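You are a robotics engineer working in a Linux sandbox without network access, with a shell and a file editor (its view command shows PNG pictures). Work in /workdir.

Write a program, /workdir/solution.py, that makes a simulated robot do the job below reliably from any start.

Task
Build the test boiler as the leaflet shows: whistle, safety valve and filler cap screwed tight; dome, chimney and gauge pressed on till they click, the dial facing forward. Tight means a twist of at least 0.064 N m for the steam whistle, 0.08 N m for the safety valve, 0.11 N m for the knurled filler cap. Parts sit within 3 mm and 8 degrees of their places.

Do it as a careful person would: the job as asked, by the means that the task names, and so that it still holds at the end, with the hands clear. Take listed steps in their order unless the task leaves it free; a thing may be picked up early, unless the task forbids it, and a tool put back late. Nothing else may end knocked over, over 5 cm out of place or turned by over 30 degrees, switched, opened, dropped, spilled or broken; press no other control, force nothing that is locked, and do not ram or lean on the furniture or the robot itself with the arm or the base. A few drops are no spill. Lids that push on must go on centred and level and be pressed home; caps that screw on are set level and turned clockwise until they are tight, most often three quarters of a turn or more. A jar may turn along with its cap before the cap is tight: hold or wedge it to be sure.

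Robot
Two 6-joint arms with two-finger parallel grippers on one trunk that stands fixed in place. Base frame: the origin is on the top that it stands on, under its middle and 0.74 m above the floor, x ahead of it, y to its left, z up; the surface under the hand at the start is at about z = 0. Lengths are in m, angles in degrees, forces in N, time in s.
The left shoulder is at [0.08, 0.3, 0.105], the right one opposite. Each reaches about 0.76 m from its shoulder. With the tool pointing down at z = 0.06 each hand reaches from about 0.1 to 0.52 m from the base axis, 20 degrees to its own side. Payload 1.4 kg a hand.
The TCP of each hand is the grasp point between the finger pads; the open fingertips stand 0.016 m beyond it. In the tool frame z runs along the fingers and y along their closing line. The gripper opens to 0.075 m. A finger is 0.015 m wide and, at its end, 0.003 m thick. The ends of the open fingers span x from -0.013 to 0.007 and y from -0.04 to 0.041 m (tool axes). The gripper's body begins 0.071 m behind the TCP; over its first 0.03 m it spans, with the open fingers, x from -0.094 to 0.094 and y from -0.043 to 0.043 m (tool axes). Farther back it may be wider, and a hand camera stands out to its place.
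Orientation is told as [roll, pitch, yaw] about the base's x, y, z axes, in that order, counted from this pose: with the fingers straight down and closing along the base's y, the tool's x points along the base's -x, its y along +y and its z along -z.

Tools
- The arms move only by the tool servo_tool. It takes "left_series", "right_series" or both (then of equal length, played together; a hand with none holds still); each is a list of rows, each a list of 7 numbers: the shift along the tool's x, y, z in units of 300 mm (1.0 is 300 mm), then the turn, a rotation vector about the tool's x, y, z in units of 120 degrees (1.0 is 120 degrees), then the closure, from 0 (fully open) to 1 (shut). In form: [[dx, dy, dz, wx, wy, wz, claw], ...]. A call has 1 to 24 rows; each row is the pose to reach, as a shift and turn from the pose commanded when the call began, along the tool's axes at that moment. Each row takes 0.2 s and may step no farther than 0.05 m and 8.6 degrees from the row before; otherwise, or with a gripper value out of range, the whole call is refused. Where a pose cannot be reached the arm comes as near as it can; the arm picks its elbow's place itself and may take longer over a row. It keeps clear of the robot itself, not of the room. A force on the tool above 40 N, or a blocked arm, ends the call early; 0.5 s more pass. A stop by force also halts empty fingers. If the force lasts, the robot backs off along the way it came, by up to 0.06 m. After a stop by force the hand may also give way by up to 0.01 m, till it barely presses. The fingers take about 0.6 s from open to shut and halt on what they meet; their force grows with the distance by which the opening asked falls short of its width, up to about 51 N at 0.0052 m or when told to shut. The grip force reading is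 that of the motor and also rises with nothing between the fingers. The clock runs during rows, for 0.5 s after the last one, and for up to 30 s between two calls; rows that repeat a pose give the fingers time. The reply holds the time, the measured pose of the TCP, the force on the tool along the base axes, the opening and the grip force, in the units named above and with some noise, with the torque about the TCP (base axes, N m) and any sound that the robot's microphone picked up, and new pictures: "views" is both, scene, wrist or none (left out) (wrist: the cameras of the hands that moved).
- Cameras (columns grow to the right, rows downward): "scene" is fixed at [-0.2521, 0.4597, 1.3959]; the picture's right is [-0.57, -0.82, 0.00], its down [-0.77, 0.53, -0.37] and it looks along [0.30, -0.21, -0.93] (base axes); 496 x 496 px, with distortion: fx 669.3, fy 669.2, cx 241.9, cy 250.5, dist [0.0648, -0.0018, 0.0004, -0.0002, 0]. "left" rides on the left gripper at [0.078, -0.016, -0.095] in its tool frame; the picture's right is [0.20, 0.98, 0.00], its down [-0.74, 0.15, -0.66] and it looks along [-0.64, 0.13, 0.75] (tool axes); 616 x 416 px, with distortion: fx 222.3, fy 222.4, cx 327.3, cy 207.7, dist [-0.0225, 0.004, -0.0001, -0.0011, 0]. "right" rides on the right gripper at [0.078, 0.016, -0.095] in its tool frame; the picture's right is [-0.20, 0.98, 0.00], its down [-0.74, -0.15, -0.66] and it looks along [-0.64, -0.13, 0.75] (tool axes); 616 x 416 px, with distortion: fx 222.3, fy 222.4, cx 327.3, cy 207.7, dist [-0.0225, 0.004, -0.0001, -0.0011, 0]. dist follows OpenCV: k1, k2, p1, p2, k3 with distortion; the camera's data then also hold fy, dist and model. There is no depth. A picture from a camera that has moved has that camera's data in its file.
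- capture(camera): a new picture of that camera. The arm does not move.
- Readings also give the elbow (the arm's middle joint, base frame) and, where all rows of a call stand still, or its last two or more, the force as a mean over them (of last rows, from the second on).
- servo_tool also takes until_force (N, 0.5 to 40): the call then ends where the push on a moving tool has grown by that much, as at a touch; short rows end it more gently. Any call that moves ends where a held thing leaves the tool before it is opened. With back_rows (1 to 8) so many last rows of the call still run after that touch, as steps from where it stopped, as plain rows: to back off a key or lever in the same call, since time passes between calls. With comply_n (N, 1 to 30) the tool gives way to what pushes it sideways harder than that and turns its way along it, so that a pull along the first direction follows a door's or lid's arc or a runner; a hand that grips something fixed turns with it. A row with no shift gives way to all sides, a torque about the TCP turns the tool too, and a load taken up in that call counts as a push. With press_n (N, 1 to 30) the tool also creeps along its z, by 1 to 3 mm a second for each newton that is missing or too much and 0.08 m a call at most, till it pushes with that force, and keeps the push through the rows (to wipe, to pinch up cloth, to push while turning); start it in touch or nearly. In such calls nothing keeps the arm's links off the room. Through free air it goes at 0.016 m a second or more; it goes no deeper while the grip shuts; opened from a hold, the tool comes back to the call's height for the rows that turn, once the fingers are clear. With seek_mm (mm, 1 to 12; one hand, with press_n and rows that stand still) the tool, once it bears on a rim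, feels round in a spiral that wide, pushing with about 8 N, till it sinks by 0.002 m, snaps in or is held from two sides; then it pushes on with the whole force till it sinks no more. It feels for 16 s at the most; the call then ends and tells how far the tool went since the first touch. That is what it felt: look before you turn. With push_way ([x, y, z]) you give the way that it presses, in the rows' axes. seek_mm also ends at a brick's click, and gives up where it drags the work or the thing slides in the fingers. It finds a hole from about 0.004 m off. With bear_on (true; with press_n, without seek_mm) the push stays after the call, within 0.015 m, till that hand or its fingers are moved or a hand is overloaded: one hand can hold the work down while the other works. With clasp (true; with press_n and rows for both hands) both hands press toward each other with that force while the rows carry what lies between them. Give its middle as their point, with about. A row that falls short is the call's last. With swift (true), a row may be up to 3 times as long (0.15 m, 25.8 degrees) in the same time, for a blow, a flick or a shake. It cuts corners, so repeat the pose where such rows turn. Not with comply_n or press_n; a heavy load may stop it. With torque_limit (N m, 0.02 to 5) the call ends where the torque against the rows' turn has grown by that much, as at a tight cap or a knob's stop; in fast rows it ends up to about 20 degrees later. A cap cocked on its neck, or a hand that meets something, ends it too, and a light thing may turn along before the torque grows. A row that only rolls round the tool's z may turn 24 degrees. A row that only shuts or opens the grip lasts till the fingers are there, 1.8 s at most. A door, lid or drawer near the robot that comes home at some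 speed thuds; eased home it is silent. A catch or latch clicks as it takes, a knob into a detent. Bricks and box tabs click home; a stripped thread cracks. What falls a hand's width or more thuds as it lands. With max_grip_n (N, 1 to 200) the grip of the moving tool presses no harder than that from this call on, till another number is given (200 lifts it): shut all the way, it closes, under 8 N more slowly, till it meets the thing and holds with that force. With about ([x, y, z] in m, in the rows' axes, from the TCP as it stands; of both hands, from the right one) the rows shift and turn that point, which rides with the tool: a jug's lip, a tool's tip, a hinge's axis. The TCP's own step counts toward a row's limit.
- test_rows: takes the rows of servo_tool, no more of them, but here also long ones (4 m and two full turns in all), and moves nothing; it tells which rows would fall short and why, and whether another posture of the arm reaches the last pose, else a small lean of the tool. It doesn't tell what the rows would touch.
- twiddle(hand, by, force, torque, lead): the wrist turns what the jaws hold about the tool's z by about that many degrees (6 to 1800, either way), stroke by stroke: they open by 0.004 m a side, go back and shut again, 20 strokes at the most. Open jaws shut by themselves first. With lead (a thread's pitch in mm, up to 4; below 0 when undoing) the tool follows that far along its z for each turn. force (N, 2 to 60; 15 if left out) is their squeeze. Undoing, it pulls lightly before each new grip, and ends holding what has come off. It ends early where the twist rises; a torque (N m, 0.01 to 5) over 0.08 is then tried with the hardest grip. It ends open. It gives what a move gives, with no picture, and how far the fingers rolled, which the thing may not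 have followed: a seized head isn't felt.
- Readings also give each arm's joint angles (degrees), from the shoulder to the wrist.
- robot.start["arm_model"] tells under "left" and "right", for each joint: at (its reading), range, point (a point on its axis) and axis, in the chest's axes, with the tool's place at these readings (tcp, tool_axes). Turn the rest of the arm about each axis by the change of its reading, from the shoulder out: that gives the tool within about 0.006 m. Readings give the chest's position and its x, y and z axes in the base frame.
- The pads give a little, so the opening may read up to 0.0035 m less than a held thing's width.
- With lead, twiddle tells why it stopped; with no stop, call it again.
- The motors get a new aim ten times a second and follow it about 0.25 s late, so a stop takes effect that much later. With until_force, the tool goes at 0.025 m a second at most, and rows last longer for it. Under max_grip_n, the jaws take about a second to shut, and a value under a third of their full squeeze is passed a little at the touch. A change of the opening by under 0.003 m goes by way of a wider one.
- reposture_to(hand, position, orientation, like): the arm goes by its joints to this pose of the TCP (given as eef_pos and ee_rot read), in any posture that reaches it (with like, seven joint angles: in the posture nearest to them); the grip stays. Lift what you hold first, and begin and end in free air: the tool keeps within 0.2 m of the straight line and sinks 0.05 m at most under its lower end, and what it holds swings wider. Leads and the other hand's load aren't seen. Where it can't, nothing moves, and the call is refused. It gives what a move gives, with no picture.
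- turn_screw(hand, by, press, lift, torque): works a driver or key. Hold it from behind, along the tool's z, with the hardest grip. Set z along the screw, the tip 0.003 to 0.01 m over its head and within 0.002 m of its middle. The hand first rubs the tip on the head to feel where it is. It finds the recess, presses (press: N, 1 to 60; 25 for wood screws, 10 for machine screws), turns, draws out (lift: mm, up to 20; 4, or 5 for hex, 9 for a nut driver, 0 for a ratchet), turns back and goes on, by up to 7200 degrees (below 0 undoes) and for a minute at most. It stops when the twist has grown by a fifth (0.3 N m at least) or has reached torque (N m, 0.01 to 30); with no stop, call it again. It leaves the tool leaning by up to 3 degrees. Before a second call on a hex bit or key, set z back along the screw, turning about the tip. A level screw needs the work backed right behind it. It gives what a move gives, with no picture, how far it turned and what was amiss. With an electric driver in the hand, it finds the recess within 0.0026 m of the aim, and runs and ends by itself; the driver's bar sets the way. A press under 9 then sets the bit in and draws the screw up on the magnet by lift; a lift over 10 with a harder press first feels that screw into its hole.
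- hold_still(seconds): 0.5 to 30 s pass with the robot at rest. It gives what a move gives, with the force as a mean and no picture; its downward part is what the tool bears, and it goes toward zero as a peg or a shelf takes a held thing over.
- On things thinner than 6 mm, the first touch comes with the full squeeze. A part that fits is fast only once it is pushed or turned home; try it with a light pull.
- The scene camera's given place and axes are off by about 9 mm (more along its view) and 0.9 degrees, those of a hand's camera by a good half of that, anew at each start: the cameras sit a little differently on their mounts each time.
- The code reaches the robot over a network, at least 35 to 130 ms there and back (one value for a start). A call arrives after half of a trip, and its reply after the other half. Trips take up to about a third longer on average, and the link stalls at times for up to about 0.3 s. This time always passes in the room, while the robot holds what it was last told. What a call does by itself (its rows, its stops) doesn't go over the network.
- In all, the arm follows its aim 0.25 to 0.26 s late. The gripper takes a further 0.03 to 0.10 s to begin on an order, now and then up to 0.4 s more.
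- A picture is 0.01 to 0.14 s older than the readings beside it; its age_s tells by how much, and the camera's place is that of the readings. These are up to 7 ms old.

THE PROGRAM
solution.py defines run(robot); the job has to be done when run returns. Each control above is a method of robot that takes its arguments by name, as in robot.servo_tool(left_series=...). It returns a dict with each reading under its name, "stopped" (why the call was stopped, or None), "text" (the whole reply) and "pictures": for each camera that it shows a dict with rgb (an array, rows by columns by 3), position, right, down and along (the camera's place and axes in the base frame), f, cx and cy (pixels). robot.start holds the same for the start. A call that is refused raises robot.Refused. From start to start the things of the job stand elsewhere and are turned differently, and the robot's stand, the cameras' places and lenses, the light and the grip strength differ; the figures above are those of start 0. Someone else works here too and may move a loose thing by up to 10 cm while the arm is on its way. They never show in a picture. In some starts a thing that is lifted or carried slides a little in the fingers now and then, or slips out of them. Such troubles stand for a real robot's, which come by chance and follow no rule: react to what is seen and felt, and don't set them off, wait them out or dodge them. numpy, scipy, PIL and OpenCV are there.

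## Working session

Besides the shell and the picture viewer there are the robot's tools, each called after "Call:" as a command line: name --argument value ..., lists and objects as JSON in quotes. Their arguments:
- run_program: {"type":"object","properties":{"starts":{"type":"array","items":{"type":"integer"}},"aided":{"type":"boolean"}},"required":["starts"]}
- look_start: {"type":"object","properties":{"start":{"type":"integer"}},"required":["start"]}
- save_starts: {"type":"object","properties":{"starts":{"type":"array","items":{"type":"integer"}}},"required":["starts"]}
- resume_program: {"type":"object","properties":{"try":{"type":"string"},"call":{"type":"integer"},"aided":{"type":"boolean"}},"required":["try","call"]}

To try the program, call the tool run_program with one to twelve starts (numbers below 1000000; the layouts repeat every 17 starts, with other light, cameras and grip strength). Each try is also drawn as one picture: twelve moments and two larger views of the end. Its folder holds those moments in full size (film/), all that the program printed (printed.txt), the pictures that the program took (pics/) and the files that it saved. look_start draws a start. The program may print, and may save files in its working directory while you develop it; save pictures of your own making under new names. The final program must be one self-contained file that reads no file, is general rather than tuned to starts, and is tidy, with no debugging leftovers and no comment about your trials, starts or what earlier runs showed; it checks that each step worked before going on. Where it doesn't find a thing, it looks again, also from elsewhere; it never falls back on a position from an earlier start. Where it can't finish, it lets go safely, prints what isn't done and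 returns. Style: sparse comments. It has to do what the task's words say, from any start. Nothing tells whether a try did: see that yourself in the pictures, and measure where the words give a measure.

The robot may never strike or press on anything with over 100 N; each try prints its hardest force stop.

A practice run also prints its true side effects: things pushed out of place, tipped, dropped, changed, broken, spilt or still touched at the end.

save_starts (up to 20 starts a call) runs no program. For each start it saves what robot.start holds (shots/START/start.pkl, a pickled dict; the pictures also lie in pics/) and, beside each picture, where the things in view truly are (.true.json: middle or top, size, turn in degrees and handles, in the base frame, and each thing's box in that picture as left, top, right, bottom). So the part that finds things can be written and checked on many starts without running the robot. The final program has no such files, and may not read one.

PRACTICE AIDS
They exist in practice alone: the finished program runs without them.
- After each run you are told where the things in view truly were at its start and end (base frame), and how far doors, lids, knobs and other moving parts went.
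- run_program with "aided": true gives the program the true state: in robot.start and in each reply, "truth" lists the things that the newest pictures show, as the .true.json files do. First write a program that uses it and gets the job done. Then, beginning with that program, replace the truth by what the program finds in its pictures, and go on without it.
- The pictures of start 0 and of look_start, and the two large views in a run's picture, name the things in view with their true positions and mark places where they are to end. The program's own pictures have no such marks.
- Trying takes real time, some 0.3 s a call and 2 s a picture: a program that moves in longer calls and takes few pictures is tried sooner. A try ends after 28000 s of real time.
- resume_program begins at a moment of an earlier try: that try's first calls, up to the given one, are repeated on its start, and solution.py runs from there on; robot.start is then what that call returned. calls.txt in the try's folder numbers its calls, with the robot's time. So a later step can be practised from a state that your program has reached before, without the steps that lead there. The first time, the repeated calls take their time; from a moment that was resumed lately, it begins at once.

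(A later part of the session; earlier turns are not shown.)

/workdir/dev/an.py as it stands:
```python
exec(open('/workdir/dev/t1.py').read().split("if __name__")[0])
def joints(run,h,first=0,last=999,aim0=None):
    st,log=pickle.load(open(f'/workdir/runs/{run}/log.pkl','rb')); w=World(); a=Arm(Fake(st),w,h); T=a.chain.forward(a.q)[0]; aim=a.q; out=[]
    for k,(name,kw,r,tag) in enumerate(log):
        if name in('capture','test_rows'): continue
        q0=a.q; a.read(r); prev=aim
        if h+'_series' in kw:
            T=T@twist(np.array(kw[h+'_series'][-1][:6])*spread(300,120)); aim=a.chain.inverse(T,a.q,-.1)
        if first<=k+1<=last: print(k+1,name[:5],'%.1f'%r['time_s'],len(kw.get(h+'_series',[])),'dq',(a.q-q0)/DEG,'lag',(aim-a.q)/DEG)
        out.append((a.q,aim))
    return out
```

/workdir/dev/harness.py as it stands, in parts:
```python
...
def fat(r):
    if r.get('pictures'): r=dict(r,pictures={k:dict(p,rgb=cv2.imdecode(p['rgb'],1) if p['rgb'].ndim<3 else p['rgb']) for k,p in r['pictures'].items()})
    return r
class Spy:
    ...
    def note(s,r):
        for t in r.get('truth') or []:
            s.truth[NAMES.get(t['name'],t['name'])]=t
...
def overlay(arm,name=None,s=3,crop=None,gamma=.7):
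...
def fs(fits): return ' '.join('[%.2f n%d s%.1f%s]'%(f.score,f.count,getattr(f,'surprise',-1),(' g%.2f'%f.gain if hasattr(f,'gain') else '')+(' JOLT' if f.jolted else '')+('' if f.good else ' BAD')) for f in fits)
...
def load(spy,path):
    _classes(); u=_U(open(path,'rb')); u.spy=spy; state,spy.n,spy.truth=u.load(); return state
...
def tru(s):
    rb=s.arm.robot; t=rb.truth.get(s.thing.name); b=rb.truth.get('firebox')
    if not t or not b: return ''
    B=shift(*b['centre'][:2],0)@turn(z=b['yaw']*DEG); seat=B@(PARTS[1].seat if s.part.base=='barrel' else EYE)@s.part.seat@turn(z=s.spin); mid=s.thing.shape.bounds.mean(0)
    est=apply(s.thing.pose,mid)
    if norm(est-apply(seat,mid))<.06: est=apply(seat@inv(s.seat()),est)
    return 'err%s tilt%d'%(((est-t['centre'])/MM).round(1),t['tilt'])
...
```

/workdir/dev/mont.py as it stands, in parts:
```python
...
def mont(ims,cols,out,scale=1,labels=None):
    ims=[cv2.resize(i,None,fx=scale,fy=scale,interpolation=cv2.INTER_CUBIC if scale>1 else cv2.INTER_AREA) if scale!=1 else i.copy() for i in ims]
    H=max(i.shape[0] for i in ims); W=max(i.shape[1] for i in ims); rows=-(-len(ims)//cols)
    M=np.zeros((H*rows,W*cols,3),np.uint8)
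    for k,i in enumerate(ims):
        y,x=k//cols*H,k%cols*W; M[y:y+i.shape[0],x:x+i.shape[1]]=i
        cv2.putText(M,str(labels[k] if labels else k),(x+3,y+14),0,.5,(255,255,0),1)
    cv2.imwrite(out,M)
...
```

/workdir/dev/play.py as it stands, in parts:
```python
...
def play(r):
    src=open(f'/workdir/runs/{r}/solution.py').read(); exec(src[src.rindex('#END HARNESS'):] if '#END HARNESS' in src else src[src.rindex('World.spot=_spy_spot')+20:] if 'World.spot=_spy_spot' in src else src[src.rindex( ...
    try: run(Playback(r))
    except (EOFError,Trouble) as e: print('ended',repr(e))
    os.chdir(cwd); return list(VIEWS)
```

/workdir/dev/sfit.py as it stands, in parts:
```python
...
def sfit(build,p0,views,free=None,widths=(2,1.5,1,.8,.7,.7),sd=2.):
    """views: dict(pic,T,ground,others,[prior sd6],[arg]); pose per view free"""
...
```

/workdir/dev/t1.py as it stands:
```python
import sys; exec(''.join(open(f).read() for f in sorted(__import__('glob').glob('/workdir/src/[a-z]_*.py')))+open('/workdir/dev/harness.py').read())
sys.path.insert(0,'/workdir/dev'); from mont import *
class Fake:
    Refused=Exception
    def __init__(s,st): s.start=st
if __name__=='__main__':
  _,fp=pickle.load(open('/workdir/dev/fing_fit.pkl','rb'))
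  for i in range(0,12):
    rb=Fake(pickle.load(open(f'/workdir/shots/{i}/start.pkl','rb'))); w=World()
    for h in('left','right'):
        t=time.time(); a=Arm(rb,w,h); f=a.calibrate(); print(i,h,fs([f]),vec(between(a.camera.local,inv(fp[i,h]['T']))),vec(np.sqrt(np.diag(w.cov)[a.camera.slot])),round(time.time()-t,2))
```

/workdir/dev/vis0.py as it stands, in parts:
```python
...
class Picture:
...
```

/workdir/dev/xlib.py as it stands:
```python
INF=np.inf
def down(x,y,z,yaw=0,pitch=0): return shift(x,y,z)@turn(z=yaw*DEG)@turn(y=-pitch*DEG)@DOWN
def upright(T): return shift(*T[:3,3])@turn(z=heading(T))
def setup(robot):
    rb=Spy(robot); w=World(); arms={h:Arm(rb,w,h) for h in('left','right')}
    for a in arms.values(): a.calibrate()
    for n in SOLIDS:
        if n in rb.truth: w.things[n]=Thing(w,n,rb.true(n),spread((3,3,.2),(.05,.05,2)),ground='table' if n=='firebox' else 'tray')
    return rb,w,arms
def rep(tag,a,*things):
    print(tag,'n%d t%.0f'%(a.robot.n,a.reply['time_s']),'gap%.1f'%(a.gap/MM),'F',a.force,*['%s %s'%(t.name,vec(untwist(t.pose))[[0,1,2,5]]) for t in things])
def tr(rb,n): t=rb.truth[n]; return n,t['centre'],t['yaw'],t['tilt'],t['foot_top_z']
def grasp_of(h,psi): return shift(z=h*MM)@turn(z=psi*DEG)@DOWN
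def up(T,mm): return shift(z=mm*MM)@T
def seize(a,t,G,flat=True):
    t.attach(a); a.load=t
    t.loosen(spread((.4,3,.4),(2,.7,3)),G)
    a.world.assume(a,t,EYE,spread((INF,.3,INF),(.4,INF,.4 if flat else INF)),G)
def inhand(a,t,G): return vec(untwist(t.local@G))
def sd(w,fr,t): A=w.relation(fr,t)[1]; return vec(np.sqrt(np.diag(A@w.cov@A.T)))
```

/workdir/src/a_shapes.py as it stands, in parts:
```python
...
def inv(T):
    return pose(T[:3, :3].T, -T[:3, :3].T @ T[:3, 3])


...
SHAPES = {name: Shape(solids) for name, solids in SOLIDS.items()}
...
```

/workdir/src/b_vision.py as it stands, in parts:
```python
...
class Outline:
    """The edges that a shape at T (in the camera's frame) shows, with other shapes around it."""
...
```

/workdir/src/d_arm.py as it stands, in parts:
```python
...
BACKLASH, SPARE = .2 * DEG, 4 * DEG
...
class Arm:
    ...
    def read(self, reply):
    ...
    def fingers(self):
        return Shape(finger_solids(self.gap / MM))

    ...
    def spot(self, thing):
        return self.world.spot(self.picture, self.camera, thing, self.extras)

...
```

```bash
cd /workdir; sed -e 's/  */ /g' -e 's/\[ /[/g' runs/027_start34/dbg.txt | grep -v travelled | cut -c1-200 | head -90
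```

```text
checkpoint surveyed call 23
n23 t18 l g74.9 F[0 -1 -3] PLAN burner [0. 0. 23.5 180. -0. 0. ] 180.0 real 40
n31 t44 l g48.1 F[0 -1 1] sight [0.48 n562 s1.5 g-0.10] [-16.37 6.47 47.15 1.47 -0.96 0.13] err[-0.7 0.7 0. ] tilt0
n33 t47 l g48.1 F[1 0 2] sight [0.51 n684 s0.8 g0.01] [0.49 1.12 15.41 0.15 0.17 0.47] err[-0.6 0.6 0. ] tilt0
n35 t49 l g48.1 F[0 0 2] sight [0.47 n710 s0.7 g0.00] [-0.69 0.38 -0.32 0.46 0.01 0.12] err[-0.7 0.6 0. ] tilt0
n37 t52 l g29.7 F[2 0 4] held [0.47 n695 s1.7] [0.13 0.35 -1.76 0.11 0.06 0. ] err[-1. 0.5 0.1] tilt0 swell 0.003
checkpoint burner_held call 38
n43 t65 l g29.7 F[2 -2 0] look [0.61 n1277 s1.7] [0.51 n674 s1.4 g0.04] off [13.03 -3.08 26.68 0.96 -1.25 0.27] err[0.2 -0.7 -1.3] tilt2 hand [0.11 0.35 -1.7 0.11 -0.02 0.01]
n45 t68 l g29.7 F[0 1 1] look [0.62 n1111 s1.2] [0.51 n673 s1.3 g0.05] off [1.16 -0.31 23.87 0.05 -0.36 0.04] err[0.3 -1.5 -2.1] tilt1 hand [0.05 0.36 -1.65 0.11 -0.04 0.01]
n47 t70 l g29.7 F[0 1 1] look [0.57 n1213 s1.4] [0.52 n672 s1.3 g0.04] off [0.48 -0.5 8.97 -0.04 -0.31 0.1 ] err[0.5 -1.2 -2. ] tilt1 hand [-0.01 0.37 -1.57 0.11 -0.06 0.01]
n49 t76 l g29.7 F[0 0 -1] look [0.58 n1171 s1.3] [0.52 n671 s1.3 g0.04] off [0.03 -0.91 7.3 -0.19 0.05 -0.05] err[-0.1 -0.6 -1.7] tilt2 hand [0.01 0.36 -1.61 0.11 -0.06 0.01]
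n49 t76 l g29.7 F[0 0 -1] align [-0.03 0.91 -0.19 0.19 -0.05 0.06]
n51 t83 l g29.7 F[0 1 -1] look [0.56 n1167 s1.4] [0.52 n671 s1.4 g0.05] off [0.75 -0.04 7.1 -0.06 -0.15 0.04] err[0. -0.9 -1.9] tilt2 hand [0.02 0.36 -1.63 0.11 -0.05 0.01]
n51 t83 l g29.7 F[0 1 -1] align [-0.75 0.05 0.01 0.06 0.15 -0.04]
n53 t88 l g29.7 F[-1 1 -2] look [0.57 n1165 s1.5] [0.52 n672 s1.5 g0.05] off [0.39 -0.02 6.76 -0.17 -0.08 -0.12] err[-0. -1.2 -1.2] tilt2 hand [0.02 0.36 -1.63 0.11 -0.05 0.01]
n53 t88 l g29.7 F[-1 1 -2] align [-0.39 0.02 0.34 0.17 0.08 0.12]
n54 t91 l g29.7 F[-1 -1 6] lowered [0.82 -0.06 2.44 -0.12 -0.13 0.11]
n55 t91 l g29.7 F[-1 -1 6] look [0.58 n1162 s1.7] [0.56 n643 s1.4 g0.02] off [0.6 0.08 2.73 -0.13 -0.17 0.04] err[-0.1 -1. -2.3] tilt1 hand [0.01 0.36 -1.61 0.11 -0.05 0.01]
n58 t96 l g37.5 F[-1 0 -2] look [0.63 n1165 s2.1] [0.59 n561 s1.7 g0.06] off [-0.36 0.08 0.01 -0. -0.02 -0.07] err[-0.1 -2. -3. ] tilt6 hand 
n59 t96 l g37.5 F[-1 0 -2] look [0.62 n1165 s1.2] [0.60 n562 s0.8] off [-0.42 0.09 0.01 -0. -0.04 -0.12] err[-0.1 -2. -3. ] tilt6 hand 
 TRUE burner [0.185, 0.207, 0.023] yaw 90.0 tilt 6 z [0.012, 0.033] | firebox [0.185, 0.195, 0.03] yaw -90.0 tilt 0 z [0.0, 0.06] |
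checkpoint burner_done call 59
n59 t96 l g37.5 F[-1 0 -2] PLAN barrel [0. 1.55 41.96 162. -0. -0. ] 0.0 real 136
n65 t109 l g74.4 F[-2 -3 -2] sight [0.40 n1305 s1.8 g-0.00] [-1.99 -18.79 71.29 -0.52 -1.67 -0.07] err[-0.8 -1.3 0. ] tilt0
n67 t114 l g74.4 F[1 -1 2] sight [0.41 n1349 s1.8 g0.00] [0.63 -6.79 13.99 0.18 -0.66 0.38] err[-1. -1.4 0. ] tilt0
n69 t117 l g74.4 F[-1 1 1] sight [0.37 n1332 s2.8 g0.01] [0.05 -1.89 -1.21 -0.37 -0.15 0.51] err[-0.7 -1.3 0. ] tilt0
n71 t124 l g74.4 F[-1 0 0] sight [0.36 n1327 s2.2 g0.01] [0.72 0.14 -2. 0.17 -0.01 0. ] err[-0.5 -1.5 0. ] tilt0
n73 t127 l g55.7 F[0 -2 -1] held [0.36 n1273 s1.6] [0.89 -0.06 -2.11 0.01 0.14 -0.1 ] err[-0.4 -1.7 0. ] tilt0 swell 0.002
checkpoint barrel_held call 74
n74 t130 l g55.7 F[0 0 -8] corner [1 -1] 7
n79 t137 l g55.7 F[2 2 -5] look [0.73 n455 s1.2] [0.39 n1263 s2.2 g0.02] off [-2.39 -0.72 32.24 9.84 0.34 1.46] err[-0.2 -5.7 0.7] tilt10 hand [0.76 -0.04 -1.95 0.01 0.14 -0.1 ]
n81 t141 l g55.7 F[-2 2 -8] look [0.69 n422 s0.6] [0.39 n1265 s1.8 g0.01] off [-3.47 4.75 28.94 9.46 2.82 0.01] err[0.5 -4.2 0.4] tilt10 hand [0.74 -0.04 -1.93 0.01 0.14 -0.1 ]
n83 t145 l g55.7 F[2 -1 -3] look [0.67 n437 s1.8] [0.39 n1265 s2.2 g0.02] off [-2.84 2.52 21.3 7.19 3.14 -0.02] err[0.8 -5. 0.9] tilt8 hand [0.76 -0.04 -1.94 0.01 0.14 -0.1 ]
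n84 t149 l g55.7 F[-1 -1 -4] corner in [-3.03 3.34 10.31 6.97 3.12 -0.04]
n85 t153 l g55.7 F[1 -2 -4] edge in [4.77 4.14 5.49 7.04 -0.01 -0.15]
n86 t155 l g55.7 F[3 -5 -4] side [4.08 0.4 7.13 7.9 -0.71 0.03]
n87 t159 l g55.7 F[3 -2 -2] level [4.01 -1.42 1.39 -0.24 -1.17 0.29]
n89 t161 l g55.7 F[1 -2 0] look [0.53 n393 s0.9] [0.37 n1258 s1.2 g0.00] off [4.4 -0.32 0.88 -0.08 -1.19 0.28] err[0.7 -4.4 -0.1] tilt1 hand [0.77 -0.04 -1.95 0.01 0.14 -0.1 ]
n90 t166 l g55.7 F[0 -1 -7] corner [1 -1] 7
n93 t168 l g55.7 F[2 1 -4] look [0.74 n440 s0.4] [0.39 n1261 s2.1 g0.01] off [-1.27 1.82 30.83 9.91 -0.07 0.82] err[0.3 -5.5 0.3] tilt10 hand [0.78 -0.04 -1.95 0.01 0.14 -0.1 ]
n95 t172 l g55.7 F[2 0 -5] look [0.75 n414 s1.1] [0.39 n1259 s2.1 g0.01] off [-3.98 4. 25.85 10.24 2.88 -0.75] err[0.2 -5.7 0.2] tilt11 hand [0.78 -0.04 -1.96 0.01 0.14 -0.1 ]
n97 t176 l g55.7 F[0 -1 -3] look [0.67 n420 s0.7] [0.39 n1257 s2.2 g0.02] off [-5.32 3.59 19.15 7.2 3.87 -0.62] err[0.8 -4. -0.3] tilt8 hand [0.79 -0.04 -1.97 0.01 0.14 -0.1 ]
n98 t180 l g55.7 F[-1 -1 -4] corner in [-4.3 2.27 9.3 6.9 3.23 0.03]
n99 t184 l g55.7 F[1 -1 -4] edge in [5.27 3.68 6.02 7.17 0.05 0.33]
n100 t186 l g55.7 F[3 -4 -5] side [4.58 0.07 6.41 7.49 -0.69 0.39]
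n101 t190 l g55.7 F[3 -2 -2] level [4.48 -1.16 1.5 -0.22 -1.06 0.34]
n103 t191 l g55.7 F[1 -3 -1] look [0.54 n391 s0.7] [0.38 n1248 s1.8 g0.01] off [4.57 -0.34 0.19 -0.27 -1.06 0.3 ] err[-0.2 -4.7 -0.8] tilt0 hand [0.8 -0.04 -1.97 0.01 0.14 -0.1 ]
n104 t196 l g55.7 F[0 -1 -8] corner [1 -1] 7
n107 t198 l g55.7 F[2 0 -4] look [0.70 n435 s0.9] [0.40 n1256 s2.3 g0.01] off [-0.94 2.93 30.5 9.92 -0.17 1.13] err[0.4 -4.8 0.9] tilt10 hand [0.79 -0.04 -1.97 0.02 0.14 -0.1 ]
n109 t201 l g55.7 F[2 1 -4] look [0.76 n453 s1.3] [0.40 n1256 s2.4 g0.01] off [-3.43 2.5 26.93 10.42 2.75 0.07] err[0.6 -5.2 0.2] tilt11 hand [0.82 -0.04 -2. 0.01 0.14 -0.1 ]
n111 t205 l g55.7 F[-1 -1 -4] look [0.68 n423 s1.5] [0.39 n1259 s2.3 g0.02] off [-5.1 4.62 19.78 7.36 3.72 0.27] err[-0.2 -5.2 -0.6] tilt8 hand [0.84 -0.04 -2.03 0.01 0.14 -0.1 ]
n112 t209 l g55.7 F[0 -1 -4] corner in [-3.82 3.6 9.94 7.16 3.25 0.42]
n113 t213 l g55.7 F[1 -2 -4] edge in [4.89 3.77 5.58 6.82 0.02 0.41]
n114 t215 l g55.7 F[2 -4 -4] side [4.72 0.08 6.79 7.47 -0.65 0.39]
n115 t219 l g55.7 F[3 -3 -4] level [4.37 -1.01 1.86 -0.04 -1.08 0.32]
n117 t220 l g55.7 F[0 -3 -3] look [0.55 n390 s0.7] [0.38 n1251 s2.0 g0.01] off [4.47 -0.27 0.29 -0.09 -1.12 0.36] err[0.8 -4.5 -0.7] tilt0 hand [0.84 -0.04 -2.02 0.01 0.14 -0.1 ]
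n118 t224 l g55.7 F[0 -1 -8] corner [1 -1] 7
n121 t226 l g55.7 F[3 1 -5] look [0.67 n431 s0.5] [0.39 n1264 s2.2 g0.02] off [-0.57 4.48 30.39 9.7 -0.1 1.19] err[0.1 -5.2 0.8] tilt10 hand [0.83 -0.04 -2.01 0.01 0.14 -0.1 ]
n123 t230 l g55.7 F[0 0 -3] look [0.77 n453 s1.1] [0.39 n1258 s2.4 g0.02] off [-3.62 2.83 27.68 10.23 2.48 -0.18] err[0.1 -5.8 0. ] tilt11 hand [0.85 -0.04 -2.03 0.01 0.14 -0.1 ]
n125 t235 l g55.7 F[1 0 -4] look [0.66 n429 s0.5] [0.40 n1255 s2.5 g0.02] off [-4.94 3.13 19.9 7.29 3.57 -0.16] err[0.3 -4.2 -0.5] tilt8 hand [0.86 -0.05 -2.04 0.01 0.14 -0.1 ]
n126 t239 l g55.7 F[-1 0 -4] corner in [-4.11 2.98 9.76 7.07 3.03 0.49]
n127 t242 l g55.7 F[2 -2 -4] edge in [4.47 4.31 5.98 6.82 0.09 0.25]
n128 t244 l g55.7 F[2 -6 -4] side [4.17 0.29 6.34 7.4 -0.83 0.35]
n129 t248 l g55.7 F[2 -2 -2] level [4.47 -1.15 1.76 -0.13 -1.2 0.36]
n131 t250 l g55.7 F[0 -4 -1] look [0.55 n390 s0.7] [0.38 n1252 s2.1 g0.02] off [4.5 -0.28 0.26 -0.09 -1.26 0.35] err[0.8 -4.5 -0.7] tilt0 hand [0.86 -0.05 -2.04 0.01 0.14 -0.1 ]
n132 t255 l g55.7 F[0 0 -8] corner [1 -1] 7
n135 t257 l g55.7 F[2 0 -4] look [0.66 n429 s0.7] [0.39 n1268 s2.6 g0.03] off [-0.75 4.47 30.64 9.85 -0.24 1.31] err[-0. -5. 0.1] tilt10 hand [0.86 -0.05 -2.04 0.01 0.14 -0.1 ]
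n137 t261 l g55.7 F[2 1 -5] look [0.75 n430 s1.2] [0.40 n1256 s2.7 g0.03] off [-3.59 2.08 26.59 10.09 2.89 0.12] err[0.4 -5.1 -0.1] tilt11 hand [0.87 -0.05 -2.06 0.01 0.14 -0.1 ]
n139 t264 l g55.7 F[-2 -1 -4] look [0.68 n420 s0.7] [0.39 n1257 s2.7 g0.03] off [-6.07 3.58 18.92 7.15 3.88 0.16] err[0.9 -4.3 -0.5] tilt9 hand [0.88 -0.05 -2.06 0.01 0.14 -0.1 ]
n140 t268 l g55.7 F[-1 -1 -4] corner in [-4.28 3.79 10.27 7.05 3.1 0.32]
n141 t271 l g55.7 F[2 -2 -3] edge in [4.68 4.5 6.34 6.9 0.27 0.07]
n142 t274 l g55.7 F[3 -3 -4] side [4.63 0.28 6.81 7.41 -0.77 0.36]
n143 t278 l g55.7 F[2 -2 -4] level [4.42 -1.12 0.56 -0.46 -1.31 0.38]
n145 t279 l g55.7 F[0 -2 0] look [0.54 n393 s0.5] [0.38 n1248 s2.6 g0.03] off [4.92 -0.23 0.22 -0.31 -1.33 0.34] err[-0. -4.8 -0.8] tilt0 hand [0.88 -0.05 -2.07 0.01 0.14 -0.1 ]
n151 t296 l g62.6 F[-1 1 -1] look [0.44 n765 s2.7] [0.33 n1395 s3.7 g0.06] off [0.9 0.44 -0.06 -0.01 0.05 0.18] err[0.4 -0.7 -0.1] tilt0 hand 
n152 t296 l g62.6 F[-1 1 -1] look [0.74 n560 s1.1] [0.33 n1394 s0.7] [0.33 n1394 s0.5] off [0.98 0.51 -0.06 0. 0.06 0.24] err[0.5 -0.8 -0.1] tilt0 hand 
 TRUE barrel [0.185, 0.205, 0.074] yaw -90.0 tilt 0 z [0.036, 0.112] | firebox [0.185, 0.195, 0.03] yaw -90.0 tilt 0 z [0.0, 0.06] |
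checkpoint barrel_done call 152
n152 t296 l g62.6 F[-1 1 -1] PLAN whistle [0. 0. 29. 23.49 -178.46 -0. ] 90.0 real 455
n158 t311 l g29.8 F[0 3 0] sight [0.57 n172 s0.6 g0.00] [-0.77 -1.95 48. -0.33 0.76 0.56] err[-0.2 -0.9 -0.5] tilt0
n160 t314 l g29.8 F[1 1 1] sight [0.63 n199 s1.2 g0.01] [-1.52 0.84 14.71 -0.23 -0.24 0.09] err[-0.3 -0.8 -0.5] tilt0
n162 t316 l g29.8 F[1 -1 1] sight [0.59 n211 s1.3 g0.01] [-0.16 0.27 1.44 -0.04 -0.15 -0.09] err[-0.3 -0.7 -0.5] tilt0
n162 t316 l g29.8 F[1 -1 1] orient [0.6 0.56 0.48 0.5 0.5 0.55] -0.33
n164 t317 l g10.5 F[1 1 5] held [0.54 n143 s0.5] [-0.16 0.03 1.33 0. -0.26 -0.26] err[-0.2 -0.6 -0.6] tilt0 swell 0.001
checkpoint whistle_held call 165
n169 t326 l g10.5 F[2 0 1] look [0.62 n788 s3.0] [0.33 n1674 s3.6] [0.63 n143 s0.3 g0.01] off [5.62 -0.32 31.67 -4.45 -5.12 0.06] err[-1.1 1.1 3.3] tilt6 hand [-0.01 0.01 1.12 0.01 -0.27 -0.21]
n171 t329 l g10.5 F[2 1 2] look [0.68 n784 s0.9] [0.33 n1676 s2.8] [0.47 n149 s0.3 g0.01] off [1.38 -1.95 20.49 -2.22 -3.78 0.31] err[-1.9 1.7 3.2] tilt4 hand [-0.01 0. 1.14 0.01 -0.3 -0.19]
n173 t331 l g10.5 F[-2 2 -2] look [0.61 n813 s1.6] [0.33 n1725 s2.0] [0.44 n141 s0.2 g0.00] off [1.68 -0.12 13.5 0.01 -0.01 0.11] err[-1.3 0.8 3.3] tilt0 hand [-0.08 0.01 1.23 0.01 -0.3 -0.16]
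n176 t338 l g10.5 F[-2 0 -1] look [0.67 n869 s1.6] [0.34 n1666 s1.2] [0.43 n143 s0.2 g0.01] off [-0.82 0.09 11.31 -0.34 -1.99 0.07] err[-1.5 1.1 3.1] tilt1 hand [-0.1 0.01 1.25 0.01 -0.3 -0.18]
n176 t338 l g10.5 F[-2 0 -1] align [0.07 0.08 0.36 -0.18 -0.11 -0.08]
```

```bash
cd /workdir && cat dev/sfit.py; sed -e 's/  */ /g' -e 's/\[ /[/g' runs/027_start34/dbg.txt | grep -E "dipped|true|lowered" | cut -c1-120 | tail -21;  sed -e 's/  */ /g' -e 's/\[ /[/g' runs/027_start44/dbg.txt | grep -v -E "travelled|align" | cut -c1-190 | awk 'NR<8 || /held|lowered|TRUE|level|dipped|true|stroke|back|STOP|sweep/'
```

```text
exec(open('/workdir/dev/an.py').read())
class P(dict):
    __getattr__=dict.__getitem__
def sfit(build,p0,views,free=None,widths=(2,1.5,1,.8,.7,.7),sd=2.):
    """views: dict(pic,T,ground,others,[prior sd6],[arg]); pose per view free"""
    p=dict(p0); free=list(p0 if free is None else free); nf=len(free)
    for width in widths:
        terms=[]; cache={}
        for v in views:
            a=v.get('arg',())
            if a not in cache:
                m=Shape(build(P(p),*a)); cache[a]=m,[(Shape(build(P({**p,k:p[k]+1e-3}),*a),m.counts).points-m.points)/1e-3 for k in free]
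            m,dX=cache[a]; v['shape']=m; v.setdefault('T0',v['T'])
            o=Outline(v['pic'],m,v['T'],v.get('others',()),v['ground']); at,w=o.peaks(int(2*width+2))
            Js=np.stack([((v['pic'].project(apply(v['T'],o.points+d[o.index]*1e-2))-o.pixels)*o.across).sum(1)/1e-2 for d in dX],1)
            terms.append((at,w,np.c_[Js,np.einsum('nij,ni->nj',o.flow(),o.across)]))
        N=nf+6*len(views); x=np.zeros(N)
        pw=np.concatenate([[1/sd**2]*nf]+[1/v.get('prior',spread(10,3))**2 for v in views]); x0=np.concatenate([[p[k]-p0[k] for k in free]]+[between(v['T0'],v['T']) for v in views])
        for it in range(5):
            H=np.diag(pw); b=-pw*x0
            for j,(at,w,J) in enumerate(terms):
                ix=np.r_[:nf,nf+6*j:nf+6*j+6]; r,hit=pull(at,w,J@x[ix],width); k=hit/(hit+.15)*.3/min(width,2)**2
                H[np.ix_(ix,ix)]+=J.T@(J*k[:,None]); b[ix]+=J.T@(k*r); views[j]['score']=hit.mean()
            x=np.linalg.solve(H,b)
        for j,k in enumerate(free): p[k]+=x[j]
        for j,v in enumerate(views): v['T']=v['T']@twist(x[nf+6*j:nf+6*j+6])
    err=np.sqrt(np.diag(np.linalg.inv(H))[:nf])
    print(', '.join('%s=%.2f'%(k,p[k])+('(%.1f)'%e if e>.25 else '') for k,e in zip(free,err))); print('scores',np.array([v['score'] for v in views]))
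    return p
def draw(v,s=4,pad=10,gamma=.7,dots=True):
    pic=v['pic']; o=Outline(pic,v['shape'],v['T'],v.get('others',()),v['ground'])
    im=cv2.resize((255*(pic.rgb[...,::-1]/255.)**gamma).astype(np.uint8),None,fx=s,fy=s,interpolation=cv2.INTER_CUBIC)
    if dots:
        for p in ((o.pixels[::2]+.5)*s-.5).round().astype(int): im[p[1]:p[1]+2,p[0]:p[0]+2]=(0,255,0)
    lo=np.maximum(o.pixels.min(0)-pad,0).astype(int)*s; hi=(o.pixels.max(0)+pad).astype(int)*s
    return im[lo[1]:hi[1],lo[0]:hi[0]]
def replay(run,fn,state=None):
    """feeds a log's readings and pictures to a fresh filter; fn(arm,k,tag,world,truth) at each picture"""
    st,log=pickle.load(open(f'/workdir/runs/{run}/log.pkl','rb')); rb,w,arms=state or setup(Fake(st))
    for k,(name,kw,r,tag) in enumerate(log):
        rb.note(r)
        if name=='capture':
            a=arms[kw['camera']]; a.picture=Picture(r['pictures'][a.name]); a.picture.hidden[305:]=True; fn(a,k+1,tag,w,rb)
        elif 'left_ee_rot' in r:
            for a in arms.values():
                q=a.q; a.read(r); a.slack=np.clip(a.slack+(a.q-q)/BACKLASH,-1,1)
    return w,arms
exec(open('/workdir/dev/xlib.py').read())
n178 t341 l g10.6 F[-1 2 5] true err[-1.3 0.7 2.5] tilt1
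n182 t351 l g10.6 F[-2 2 7] dipped [0. 0.] [-0.05 0.8 7.62 0.46 1.21 0.05]
n183 t351 l g10.6 F[-2 2 7] true err[-1.6 1.5 3.4] tilt1
n191 t373 l g10.5 F[-1 0 9] dipped [0.8 0. ] [1.33 -0.17 10.92 0.11 0.97 0.08]
n192 t373 l g10.5 F[-1 0 9] true err[-1.3 0.7 3.7] tilt1
n198 t388 l g10.6 F[-2 2 4] dipped [-0.8 0. ] [-0.89 -0.31 6.19 0.22 0.92 -0.14]
n199 t388 l g10.6 F[-2 2 4] true err[-1.6 0.5 2. ] tilt0
n203 t398 l g10.6 F[-2 0 5] dipped [0. 0.7] [-0.47 0.97 6.63 0.18 1.36 0.15]
n204 t398 l g10.6 F[-2 0 5] true err[-1. 0.8 2.4] tilt1
n212 t419 l g10.5 F[-1 1 9] dipped [0. -0.7] [-0.04 -1.25 10.35 0.1 1.12 -0.1 ]
n213 t419 l g10.5 F[-1 1 9] true err[-1.7 0.6 3.1] tilt1
n221 t441 l g10.5 F[0 0 8] dipped [1.5 0.4] [1.1 1.03 9.49 0.26 1.23 0.2 ]
n222 t441 l g10.5 F[0 0 8] true err[-0.5 0.8 2.3] tilt1
n229 t458 l g10.5 F[-1 -1 8] dipped [-1.5 -0.4] [-1.42 -0.89 9.34 0.12 1.15 0.12]
n230 t458 l g10.5 F[-1 -1 8] true err[-1. 1. 2.1] tilt1
n236 t473 l g10.5 F[-2 2 3] dipped [-1.2 0.8] [-1.41 0.2 5.62 0.15 1.08 0.05]
n237 t475 l g10.5 F[2 1 5] lowered [-1.8 0.15 5.82 -0.01 0.07 0.1 ]
n238 t475 l g10.5 F[2 1 5] true err[-0.8 1.1 1.6] tilt1
n239 t475 l g10.5 F[2 1 5] true err[-0.8 1.1 1.6] tilt1
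n245 t491 l g10.5 F[0 -1 7] dipped [1.2 -0.8] [0.95 -0.38 9.54 0.18 1.13 -0.19]
n246 t491 l g10.5 F[0 -1 7] true err[-0.7 1.5 2.3] tilt1
checkpoint surveyed call 24
n24 t32 r g75.2 F[-1 -2 -1] PLAN burner [0. 0. 23.5 180. -0. 0. ] 0.0 real 40
n28 t38 r g47.9 F[-1 -5 -2] sight [0.41 n605 s1.4 g0.01] [-3.69 -1.58 45.78 -0.87 -0.33 -4.73] err[0.5 -0. 0. ] tilt0
n30 t41 r g47.9 F[0 0 1] sight [0.42 n682 s1.4 g0.00] [-5.79 1.52 12.28 -1.12 -2. -0.46] err[0.5 -0.2 0. ] tilt0
n32 t43 r g47.9 F[0 1 1] sight [0.46 n710 s1.4 g0.01] [-1.81 1.95 -0.3 -0.69 -0.53 -0.28] err[0.5 -0.2 0. ] tilt0
n34 t49 r g47.9 F[0 -1 0] sight [0.45 n711 s2.6 g0.03] [-1.38 1.06 -2.31 0.12 -0.44 0.14] err[0.6 0.4 0. ] tilt0
n36 t51 r g29.3 F[0 -1 0] held [0.43 n647 s0.8] [-1.09 -0.08 -2.63 -0.1 -0.72 -0.09] err[0.9 0.4 0. ] tilt0 swell 0.003
checkpoint burner_held call 37
n52 t85 r g29.3 F[-1 0 9] lowered [-0.51 -0.08 3.39 0.06 0.13 -0.02]
n68 t112 r g29.3 F[0 0 9] lowered [-1.34 -0.1 3.35 0.13 0.08 0.24]
n80 t128 r g29.3 F[-1 1 8] lowered [0.2 0.02 3.19 -0.08 -0.07 -0. ]
n94 t149 r g29.3 F[0 0 10] lowered [0.78 -1.47 4.33 -0.07 -0.03 -0.24]
n106 t165 r g29.3 F[-1 1 8] lowered [0.27 -0.08 2.19 -0.08 -0.07 -0.02]
 TRUE burner [0.185, -0.196, 0.02] yaw -90.0 tilt 0 z [0.012, 0.028] | firebox [0.185, -0.205, 0.03] yaw -90.0 tilt 0 z [0.0, 0.06] |
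n125 t194 r g55.4 F[0 -2 1] held [0.25 n1362 s0.9] [0.52 -0.04 0.03 -0.22 0.47 0.02] err[1.7 0.6 0.1] tilt0 swell -0.001
checkpoint barrel_held call 126
n136 t218 r g55.4 F[-1 1 2] level [0.29 1.51 0.49 -0.05 -0.36 -0.05]
 TRUE barrel [0.185, -0.195, 0.074] yaw -90.0 tilt 0 z [0.036, 0.112] | firebox [0.185, -0.205, 0.03] yaw -90.0 tilt 0 z [0.0, 0.06] |
n155 t246 r g12.9 F[0 0 5] held [0.29 n179 s3.1] [-0.48 -0.11 -2.45 -0.09 0.14 0.54] err[0.3 0.9 -0. ] tilt1 swell -0.002
checkpoint whistle_held call 156
n169 t279 r g12.8 F[-2 -1 1] dipped [0. 0.] [1.49 -0.44 5.25 -0.26 0.47 0.15]
n170 t281 r g12.8 F[2 2 4] lowered [0.68 0.76 4.77 0. -0.11 0.35]
n171 t281 r g12.8 F[2 2 4] true err[0.1 1.9 0.6] tilt0
n171 t281 r g12.8 F[2 2 4] sweep 44 124 204
n172 t284 r g12.8 F[1 1 0] stroke 80 [0.24 -0.09 0.05] 1.4 0 []
n176 t292 r g21.9 F[2 2 1] back [0.22 n412 s2.4] [0.24 n937 s1.7] [0.93 -0.39 0.78 0.05 -0.23 -0.59] err[-1.9 -0.9 0.4] tilt0
n179 t301 r g10.6 F[3 0 1] stroke 240 [0.29 -0.07 0.05] 1.96 0 []
n183 t309 r g21.6 F[1 2 1] back [0.29 n374 s0.9] [0.25 n934 s1.7] [-1.13 -1. 0.14 0.22 0.21 -0.18] err[0.2 0.5 0.2] tilt0
n186 t318 r g12.7 F[3 2 1] stroke 400 [0.03 -0.04 0.08] 1.48 0 []
n192 t333 r g10.6 F[2 0 3] stroke 560 [0.21 0.05 0.06] 1.76 0 []
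n198 t349 r g12.7 F[1 0 2] stroke 720 [0.11 -0.04 0.03] 1.6 0 []
n202 t356 r g21.8 F[1 2 1] back [0.69 n138 s0.7] [0.25 n933 s1.8] [-0.73 0.12 0.36 -0.01 -0.04 -0.36] err[-0.1 0.9 -0.2] tilt0
n205 t365 r g12.9 F[3 1 2] stroke 880 [0.04 0.02 0.04] 1.55 0 []
n211 t380 r g12.9 F[3 1 2] stroke 1040 [0.05 0.03 0.05] 1.45 0 []
n217 t396 r g13.3 F[1 2 1] stroke 1200 [0.05 -0.04 0.01] 1.66 0 []
n223 t411 r g13.2 F[1 0 2] stroke 1360 [0.1 -0.04 0.04] 2.0 0 []
n229 t426 r g0.2 F[0 0 -1] STOP ['stopped in row 7 (right hand): the held thing left the tool; the commanded pose is now the measured one']
```

```bash
cd /workdir && export OMP_NUM_THREADS=1 && cat dev/an.py dev/xlib.py | head -40; cat > /tmp/t.py <<'E'
exec(open('/workdir/dev/play.py').read())
V=play('027_start34')
for v in V: v.pop('others_',None)
print([(v['n'],v['name'][:3]) for v in V][:120])
import pickle
ims=[]
def full(n,s=2):
    vs=[v for v in V if v['n']==n]; pic=vs[0]['pic']
    im=cv2.resize((255*(pic.rgb[:320,:,::-1]/255.)**.7).astype(np.uint8),None,fx=s,fy=s,interpolation=cv2.INTER_CUBIC)
    for v in vs:
        o=Outline(pic,SHAPES[v['name']],v['T'],v['others'],v['ground'])
        for p in ((o.pixels[::2]+.5)*s-.5).round().astype(int): im[p[1]:p[1]+2,p[0]:p[0]+2]=(0,255,0)
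    return im
ns=sorted({v['n'] for v in V}); print(ns)
bs=[v['n'] for v in V if v['name']=='barrel']; ws=[v['n'] for v in V if v['name']=='whistle']
mont([full(bs[4],3),full(bs[7],3)],1,'/workdir/v/a.png'); mont([full(ws[3],3),full(ws[7],3)],1,'/workdir/v/b.png')
E
python3 /tmp/t.py
```

```text
exec(open('/workdir/dev/t1.py').read().split("if __name__")[0])
def joints(run,h,first=0,last=999,aim0=None):
    st,log=pickle.load(open(f'/workdir/runs/{run}/log.pkl','rb')); w=World(); a=Arm(Fake(st),w,h); T=a.chain.forward(a.q)[0]; aim=a.q; out=[]
    for k,(name,kw,r,tag) in enumerate(log):
        if name in('capture','test_rows'): continue
        q0=a.q; a.read(r); prev=aim
        if h+'_series' in kw:
            T=T@twist(np.array(kw[h+'_series'][-1][:6])*spread(300,120)); aim=a.chain.inverse(T,a.q,-.1)
        if first<=k+1<=last: print(k+1,name[:5],'%.1f'%r['time_s'],len(kw.get(h+'_series',[])),'dq',(a.q-q0)/DEG,'lag',(aim-a.q)/DEG)
        out.append((a.q,aim))
    return out
INF=np.inf
def down(x,y,z,yaw=0,pitch=0): return shift(x,y,z)@turn(z=yaw*DEG)@turn(y=-pitch*DEG)@DOWN
def upright(T): return shift(*T[:3,3])@turn(z=heading(T))
def setup(robot):
    rb=Spy(robot); w=World(); arms={h:Arm(rb,w,h) for h in('left','right')}
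    for a in arms.values(): a.calibrate()
    for n in SOLIDS:
        if n in rb.truth: w.things[n]=Thing(w,n,rb.true(n),spread((3,3,.2),(.05,.05,2)),ground='table' if n=='firebox' else 'tray')
    return rb,w,arms
def rep(tag,a,*things):
    print(tag,'n%d t%.0f'%(a.robot.n,a.reply['time_s']),'gap%.1f'%(a.gap/MM),'F',a.force,*['%s %s'%(t.name,vec(untwist(t.pose))[[0,1,2,5]]) for t in things])
def tr(rb,n): t=rb.truth[n]; return n,t['centre'],t['yaw'],t['tilt'],t['foot_top_z']
def grasp_of(h,psi): return shift(z=h*MM)@turn(z=psi*DEG)@DOWN
def up(T,mm): return shift(z=mm*MM)@T
def seize(a,t,G,flat=True):
    t.attach(a); a.load=t
    t.loosen(spread((.4,3,.4),(2,.7,3)),G)
    a.world.assume(a,t,EYE,spread((INF,.3,INF),(.4,INF,.4 if flat else INF)),G)
def inhand(a,t,G): return vec(untwist(t.local@G))
def sd(w,fr,t): A=w.relation(fr,t)[1]; return vec(np.sqrt(np.diag(A@w.cov@A.T)))
trouble the barrel does not lie in its seat
real 23 cpu 23
[(0, 'fin'), (0, 'fin'), (31, 'bur'), (33, 'bur'), (35, 'bur'), (37, 'bur'), (43, 'fir'), (43, 'bur'), (45, 'fir'), (45, 'bur'), (47, 'fir'), (47, 'bur'), (49, 'fir'), (49, 'bur'), (51, 'fir'), (51, 'bur'), (53, 'fir'), (53, 'bur'), (55, 'fir'), (55, 'bur'), (58, 'fir'), (58, 'bur'), (59, 'fir'), (59, 'bur'), (65, 'bar'), (67, 'bar'), (69, 'bar'), (71, 'bar'), (73, 'bar'), (79, 'fir'), (79, 'bar'), (81, 'fir'), (81, 'bar'), (83, 'fir'), (83, 'bar'), (89, 'fir'), (89, 'bar'), (95, 'fir'), (95, 'bar')]
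[0, 31, 33, 35, 37, 43, 45, 47, 49, 51, 53, 55, 58, 59, 65, 67, 69, 71, 73, 79, 81, 83, 89, 95]Traceback (most recent call last):
  File "/tmp/t.py", line 16, in <module>
    mont([full(bs[4],3),full(bs[7],3)],1,'/workdir/v/a.png'); mont([full(ws[3],3),full(ws[7],3)],1,'/workdir/v/b.png')
                                                                         ~~^^^
IndexError: list index out of range
```

```bash
cd /workdir && export OMP_NUM_THREADS=1 && cat > dev/ck.py <<'E'
# replays a log from a checkpoint: for job,step,arm,n in go(run,name): (arm.picture is the picture of call n)
exec(open('/workdir/dev/sfit.py').read())
def go(run,name,last=9999):
    st,log=pickle.load(open(f'/workdir/runs/{run}/log.pkl','rb')); rb=Spy(Fake(st)); job,step=load(rb,f'/workdir/runs/{run}/{name}.ck')
    for k in range(rb.n,min(last,len(log))):
        call,kw,r,tag=log[k]; rb.note(r); rb.n=k+1
        if call=='capture':
            a=[a for a in job.arms if a.name==kw['camera']][0]; a.picture=Picture(fat(r)['pictures'][a.name]); a.picture.hidden[305:]=True
            a.extras=[(a.fingers(),inv(a.camera.local))]; yield job,step,a,k+1
        elif call=='servo_tool':
            a=job.arms[0 if 'left_series' in kw else 1]; q=a.q; a.read(r); a.slack=np.clip(a.slack+(a.q-q)/BACKLASH,-1,1)
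E
cat > /tmp/t.py <<'E'
exec(open('/workdir/dev/ck.py').read())
ims=[]
for job,s,a,n in go('027_start34','barrel_held',90):
    print(n,fs([a.spot(t) for t in (*job.works,s.thing)]),tru(s))
    if n in(83,89): ims.append(overlay(a,s=3,crop=(0,616,0,320)))
mont(ims,1,'/workdir/v/a.png'); ims=[]
for job,s,a,n in go('027_start34','whistle_held',184):
    if n<177: print(n,fs([a.spot(t) for t in (*job.works,s.thing)]),tru(s))
    if n in(169,176): ims.append(overlay(a,s=3,crop=(0,616,0,320)))
mont(ims,1,'/workdir/v/b.png')
E
python3 /tmp/t.py
```

```text
79 [0.70 n457 s1.2] [0.39 n1263 s2.1 g0.02] err[-0.2 -6.   0.6] tilt10
81 [0.69 n422 s1.2] [0.39 n1265 s2.0 g0.01] err[ 0.5 -4.3  0.4] tilt10
83 [0.66 n437 s0.9] [0.39 n1264 s2.1 g0.02] err[ 0.8 -4.9  0.8] tilt8
89 [0.54 n393 s0.9] [0.37 n1253 s1.4 g0.00] err[ 0.7 -4.3 -0.4] tilt1
169 [0.62 n788 s3.0] [0.33 n1674 s3.6] [0.63 n143 s0.3 g0.00] err[-1.1  1.1  3.3] tilt6
171 [0.68 n783 s0.8] [0.33 n1675 s2.7] [0.48 n145 s0.2 g0.02] err[-1.9  1.7  3.2] tilt4
173 [0.61 n814 s1.3] [0.34 n1725 s2.0] [0.43 n141 s0.2 g0.00] err[-1.3  0.8  3.3] tilt0
176 [0.66 n871 s1.8] [0.35 n1667 s1.2] [0.44 n143 s0.3 g0.01] err[-1.5  1.2  3.1] tilt1
```

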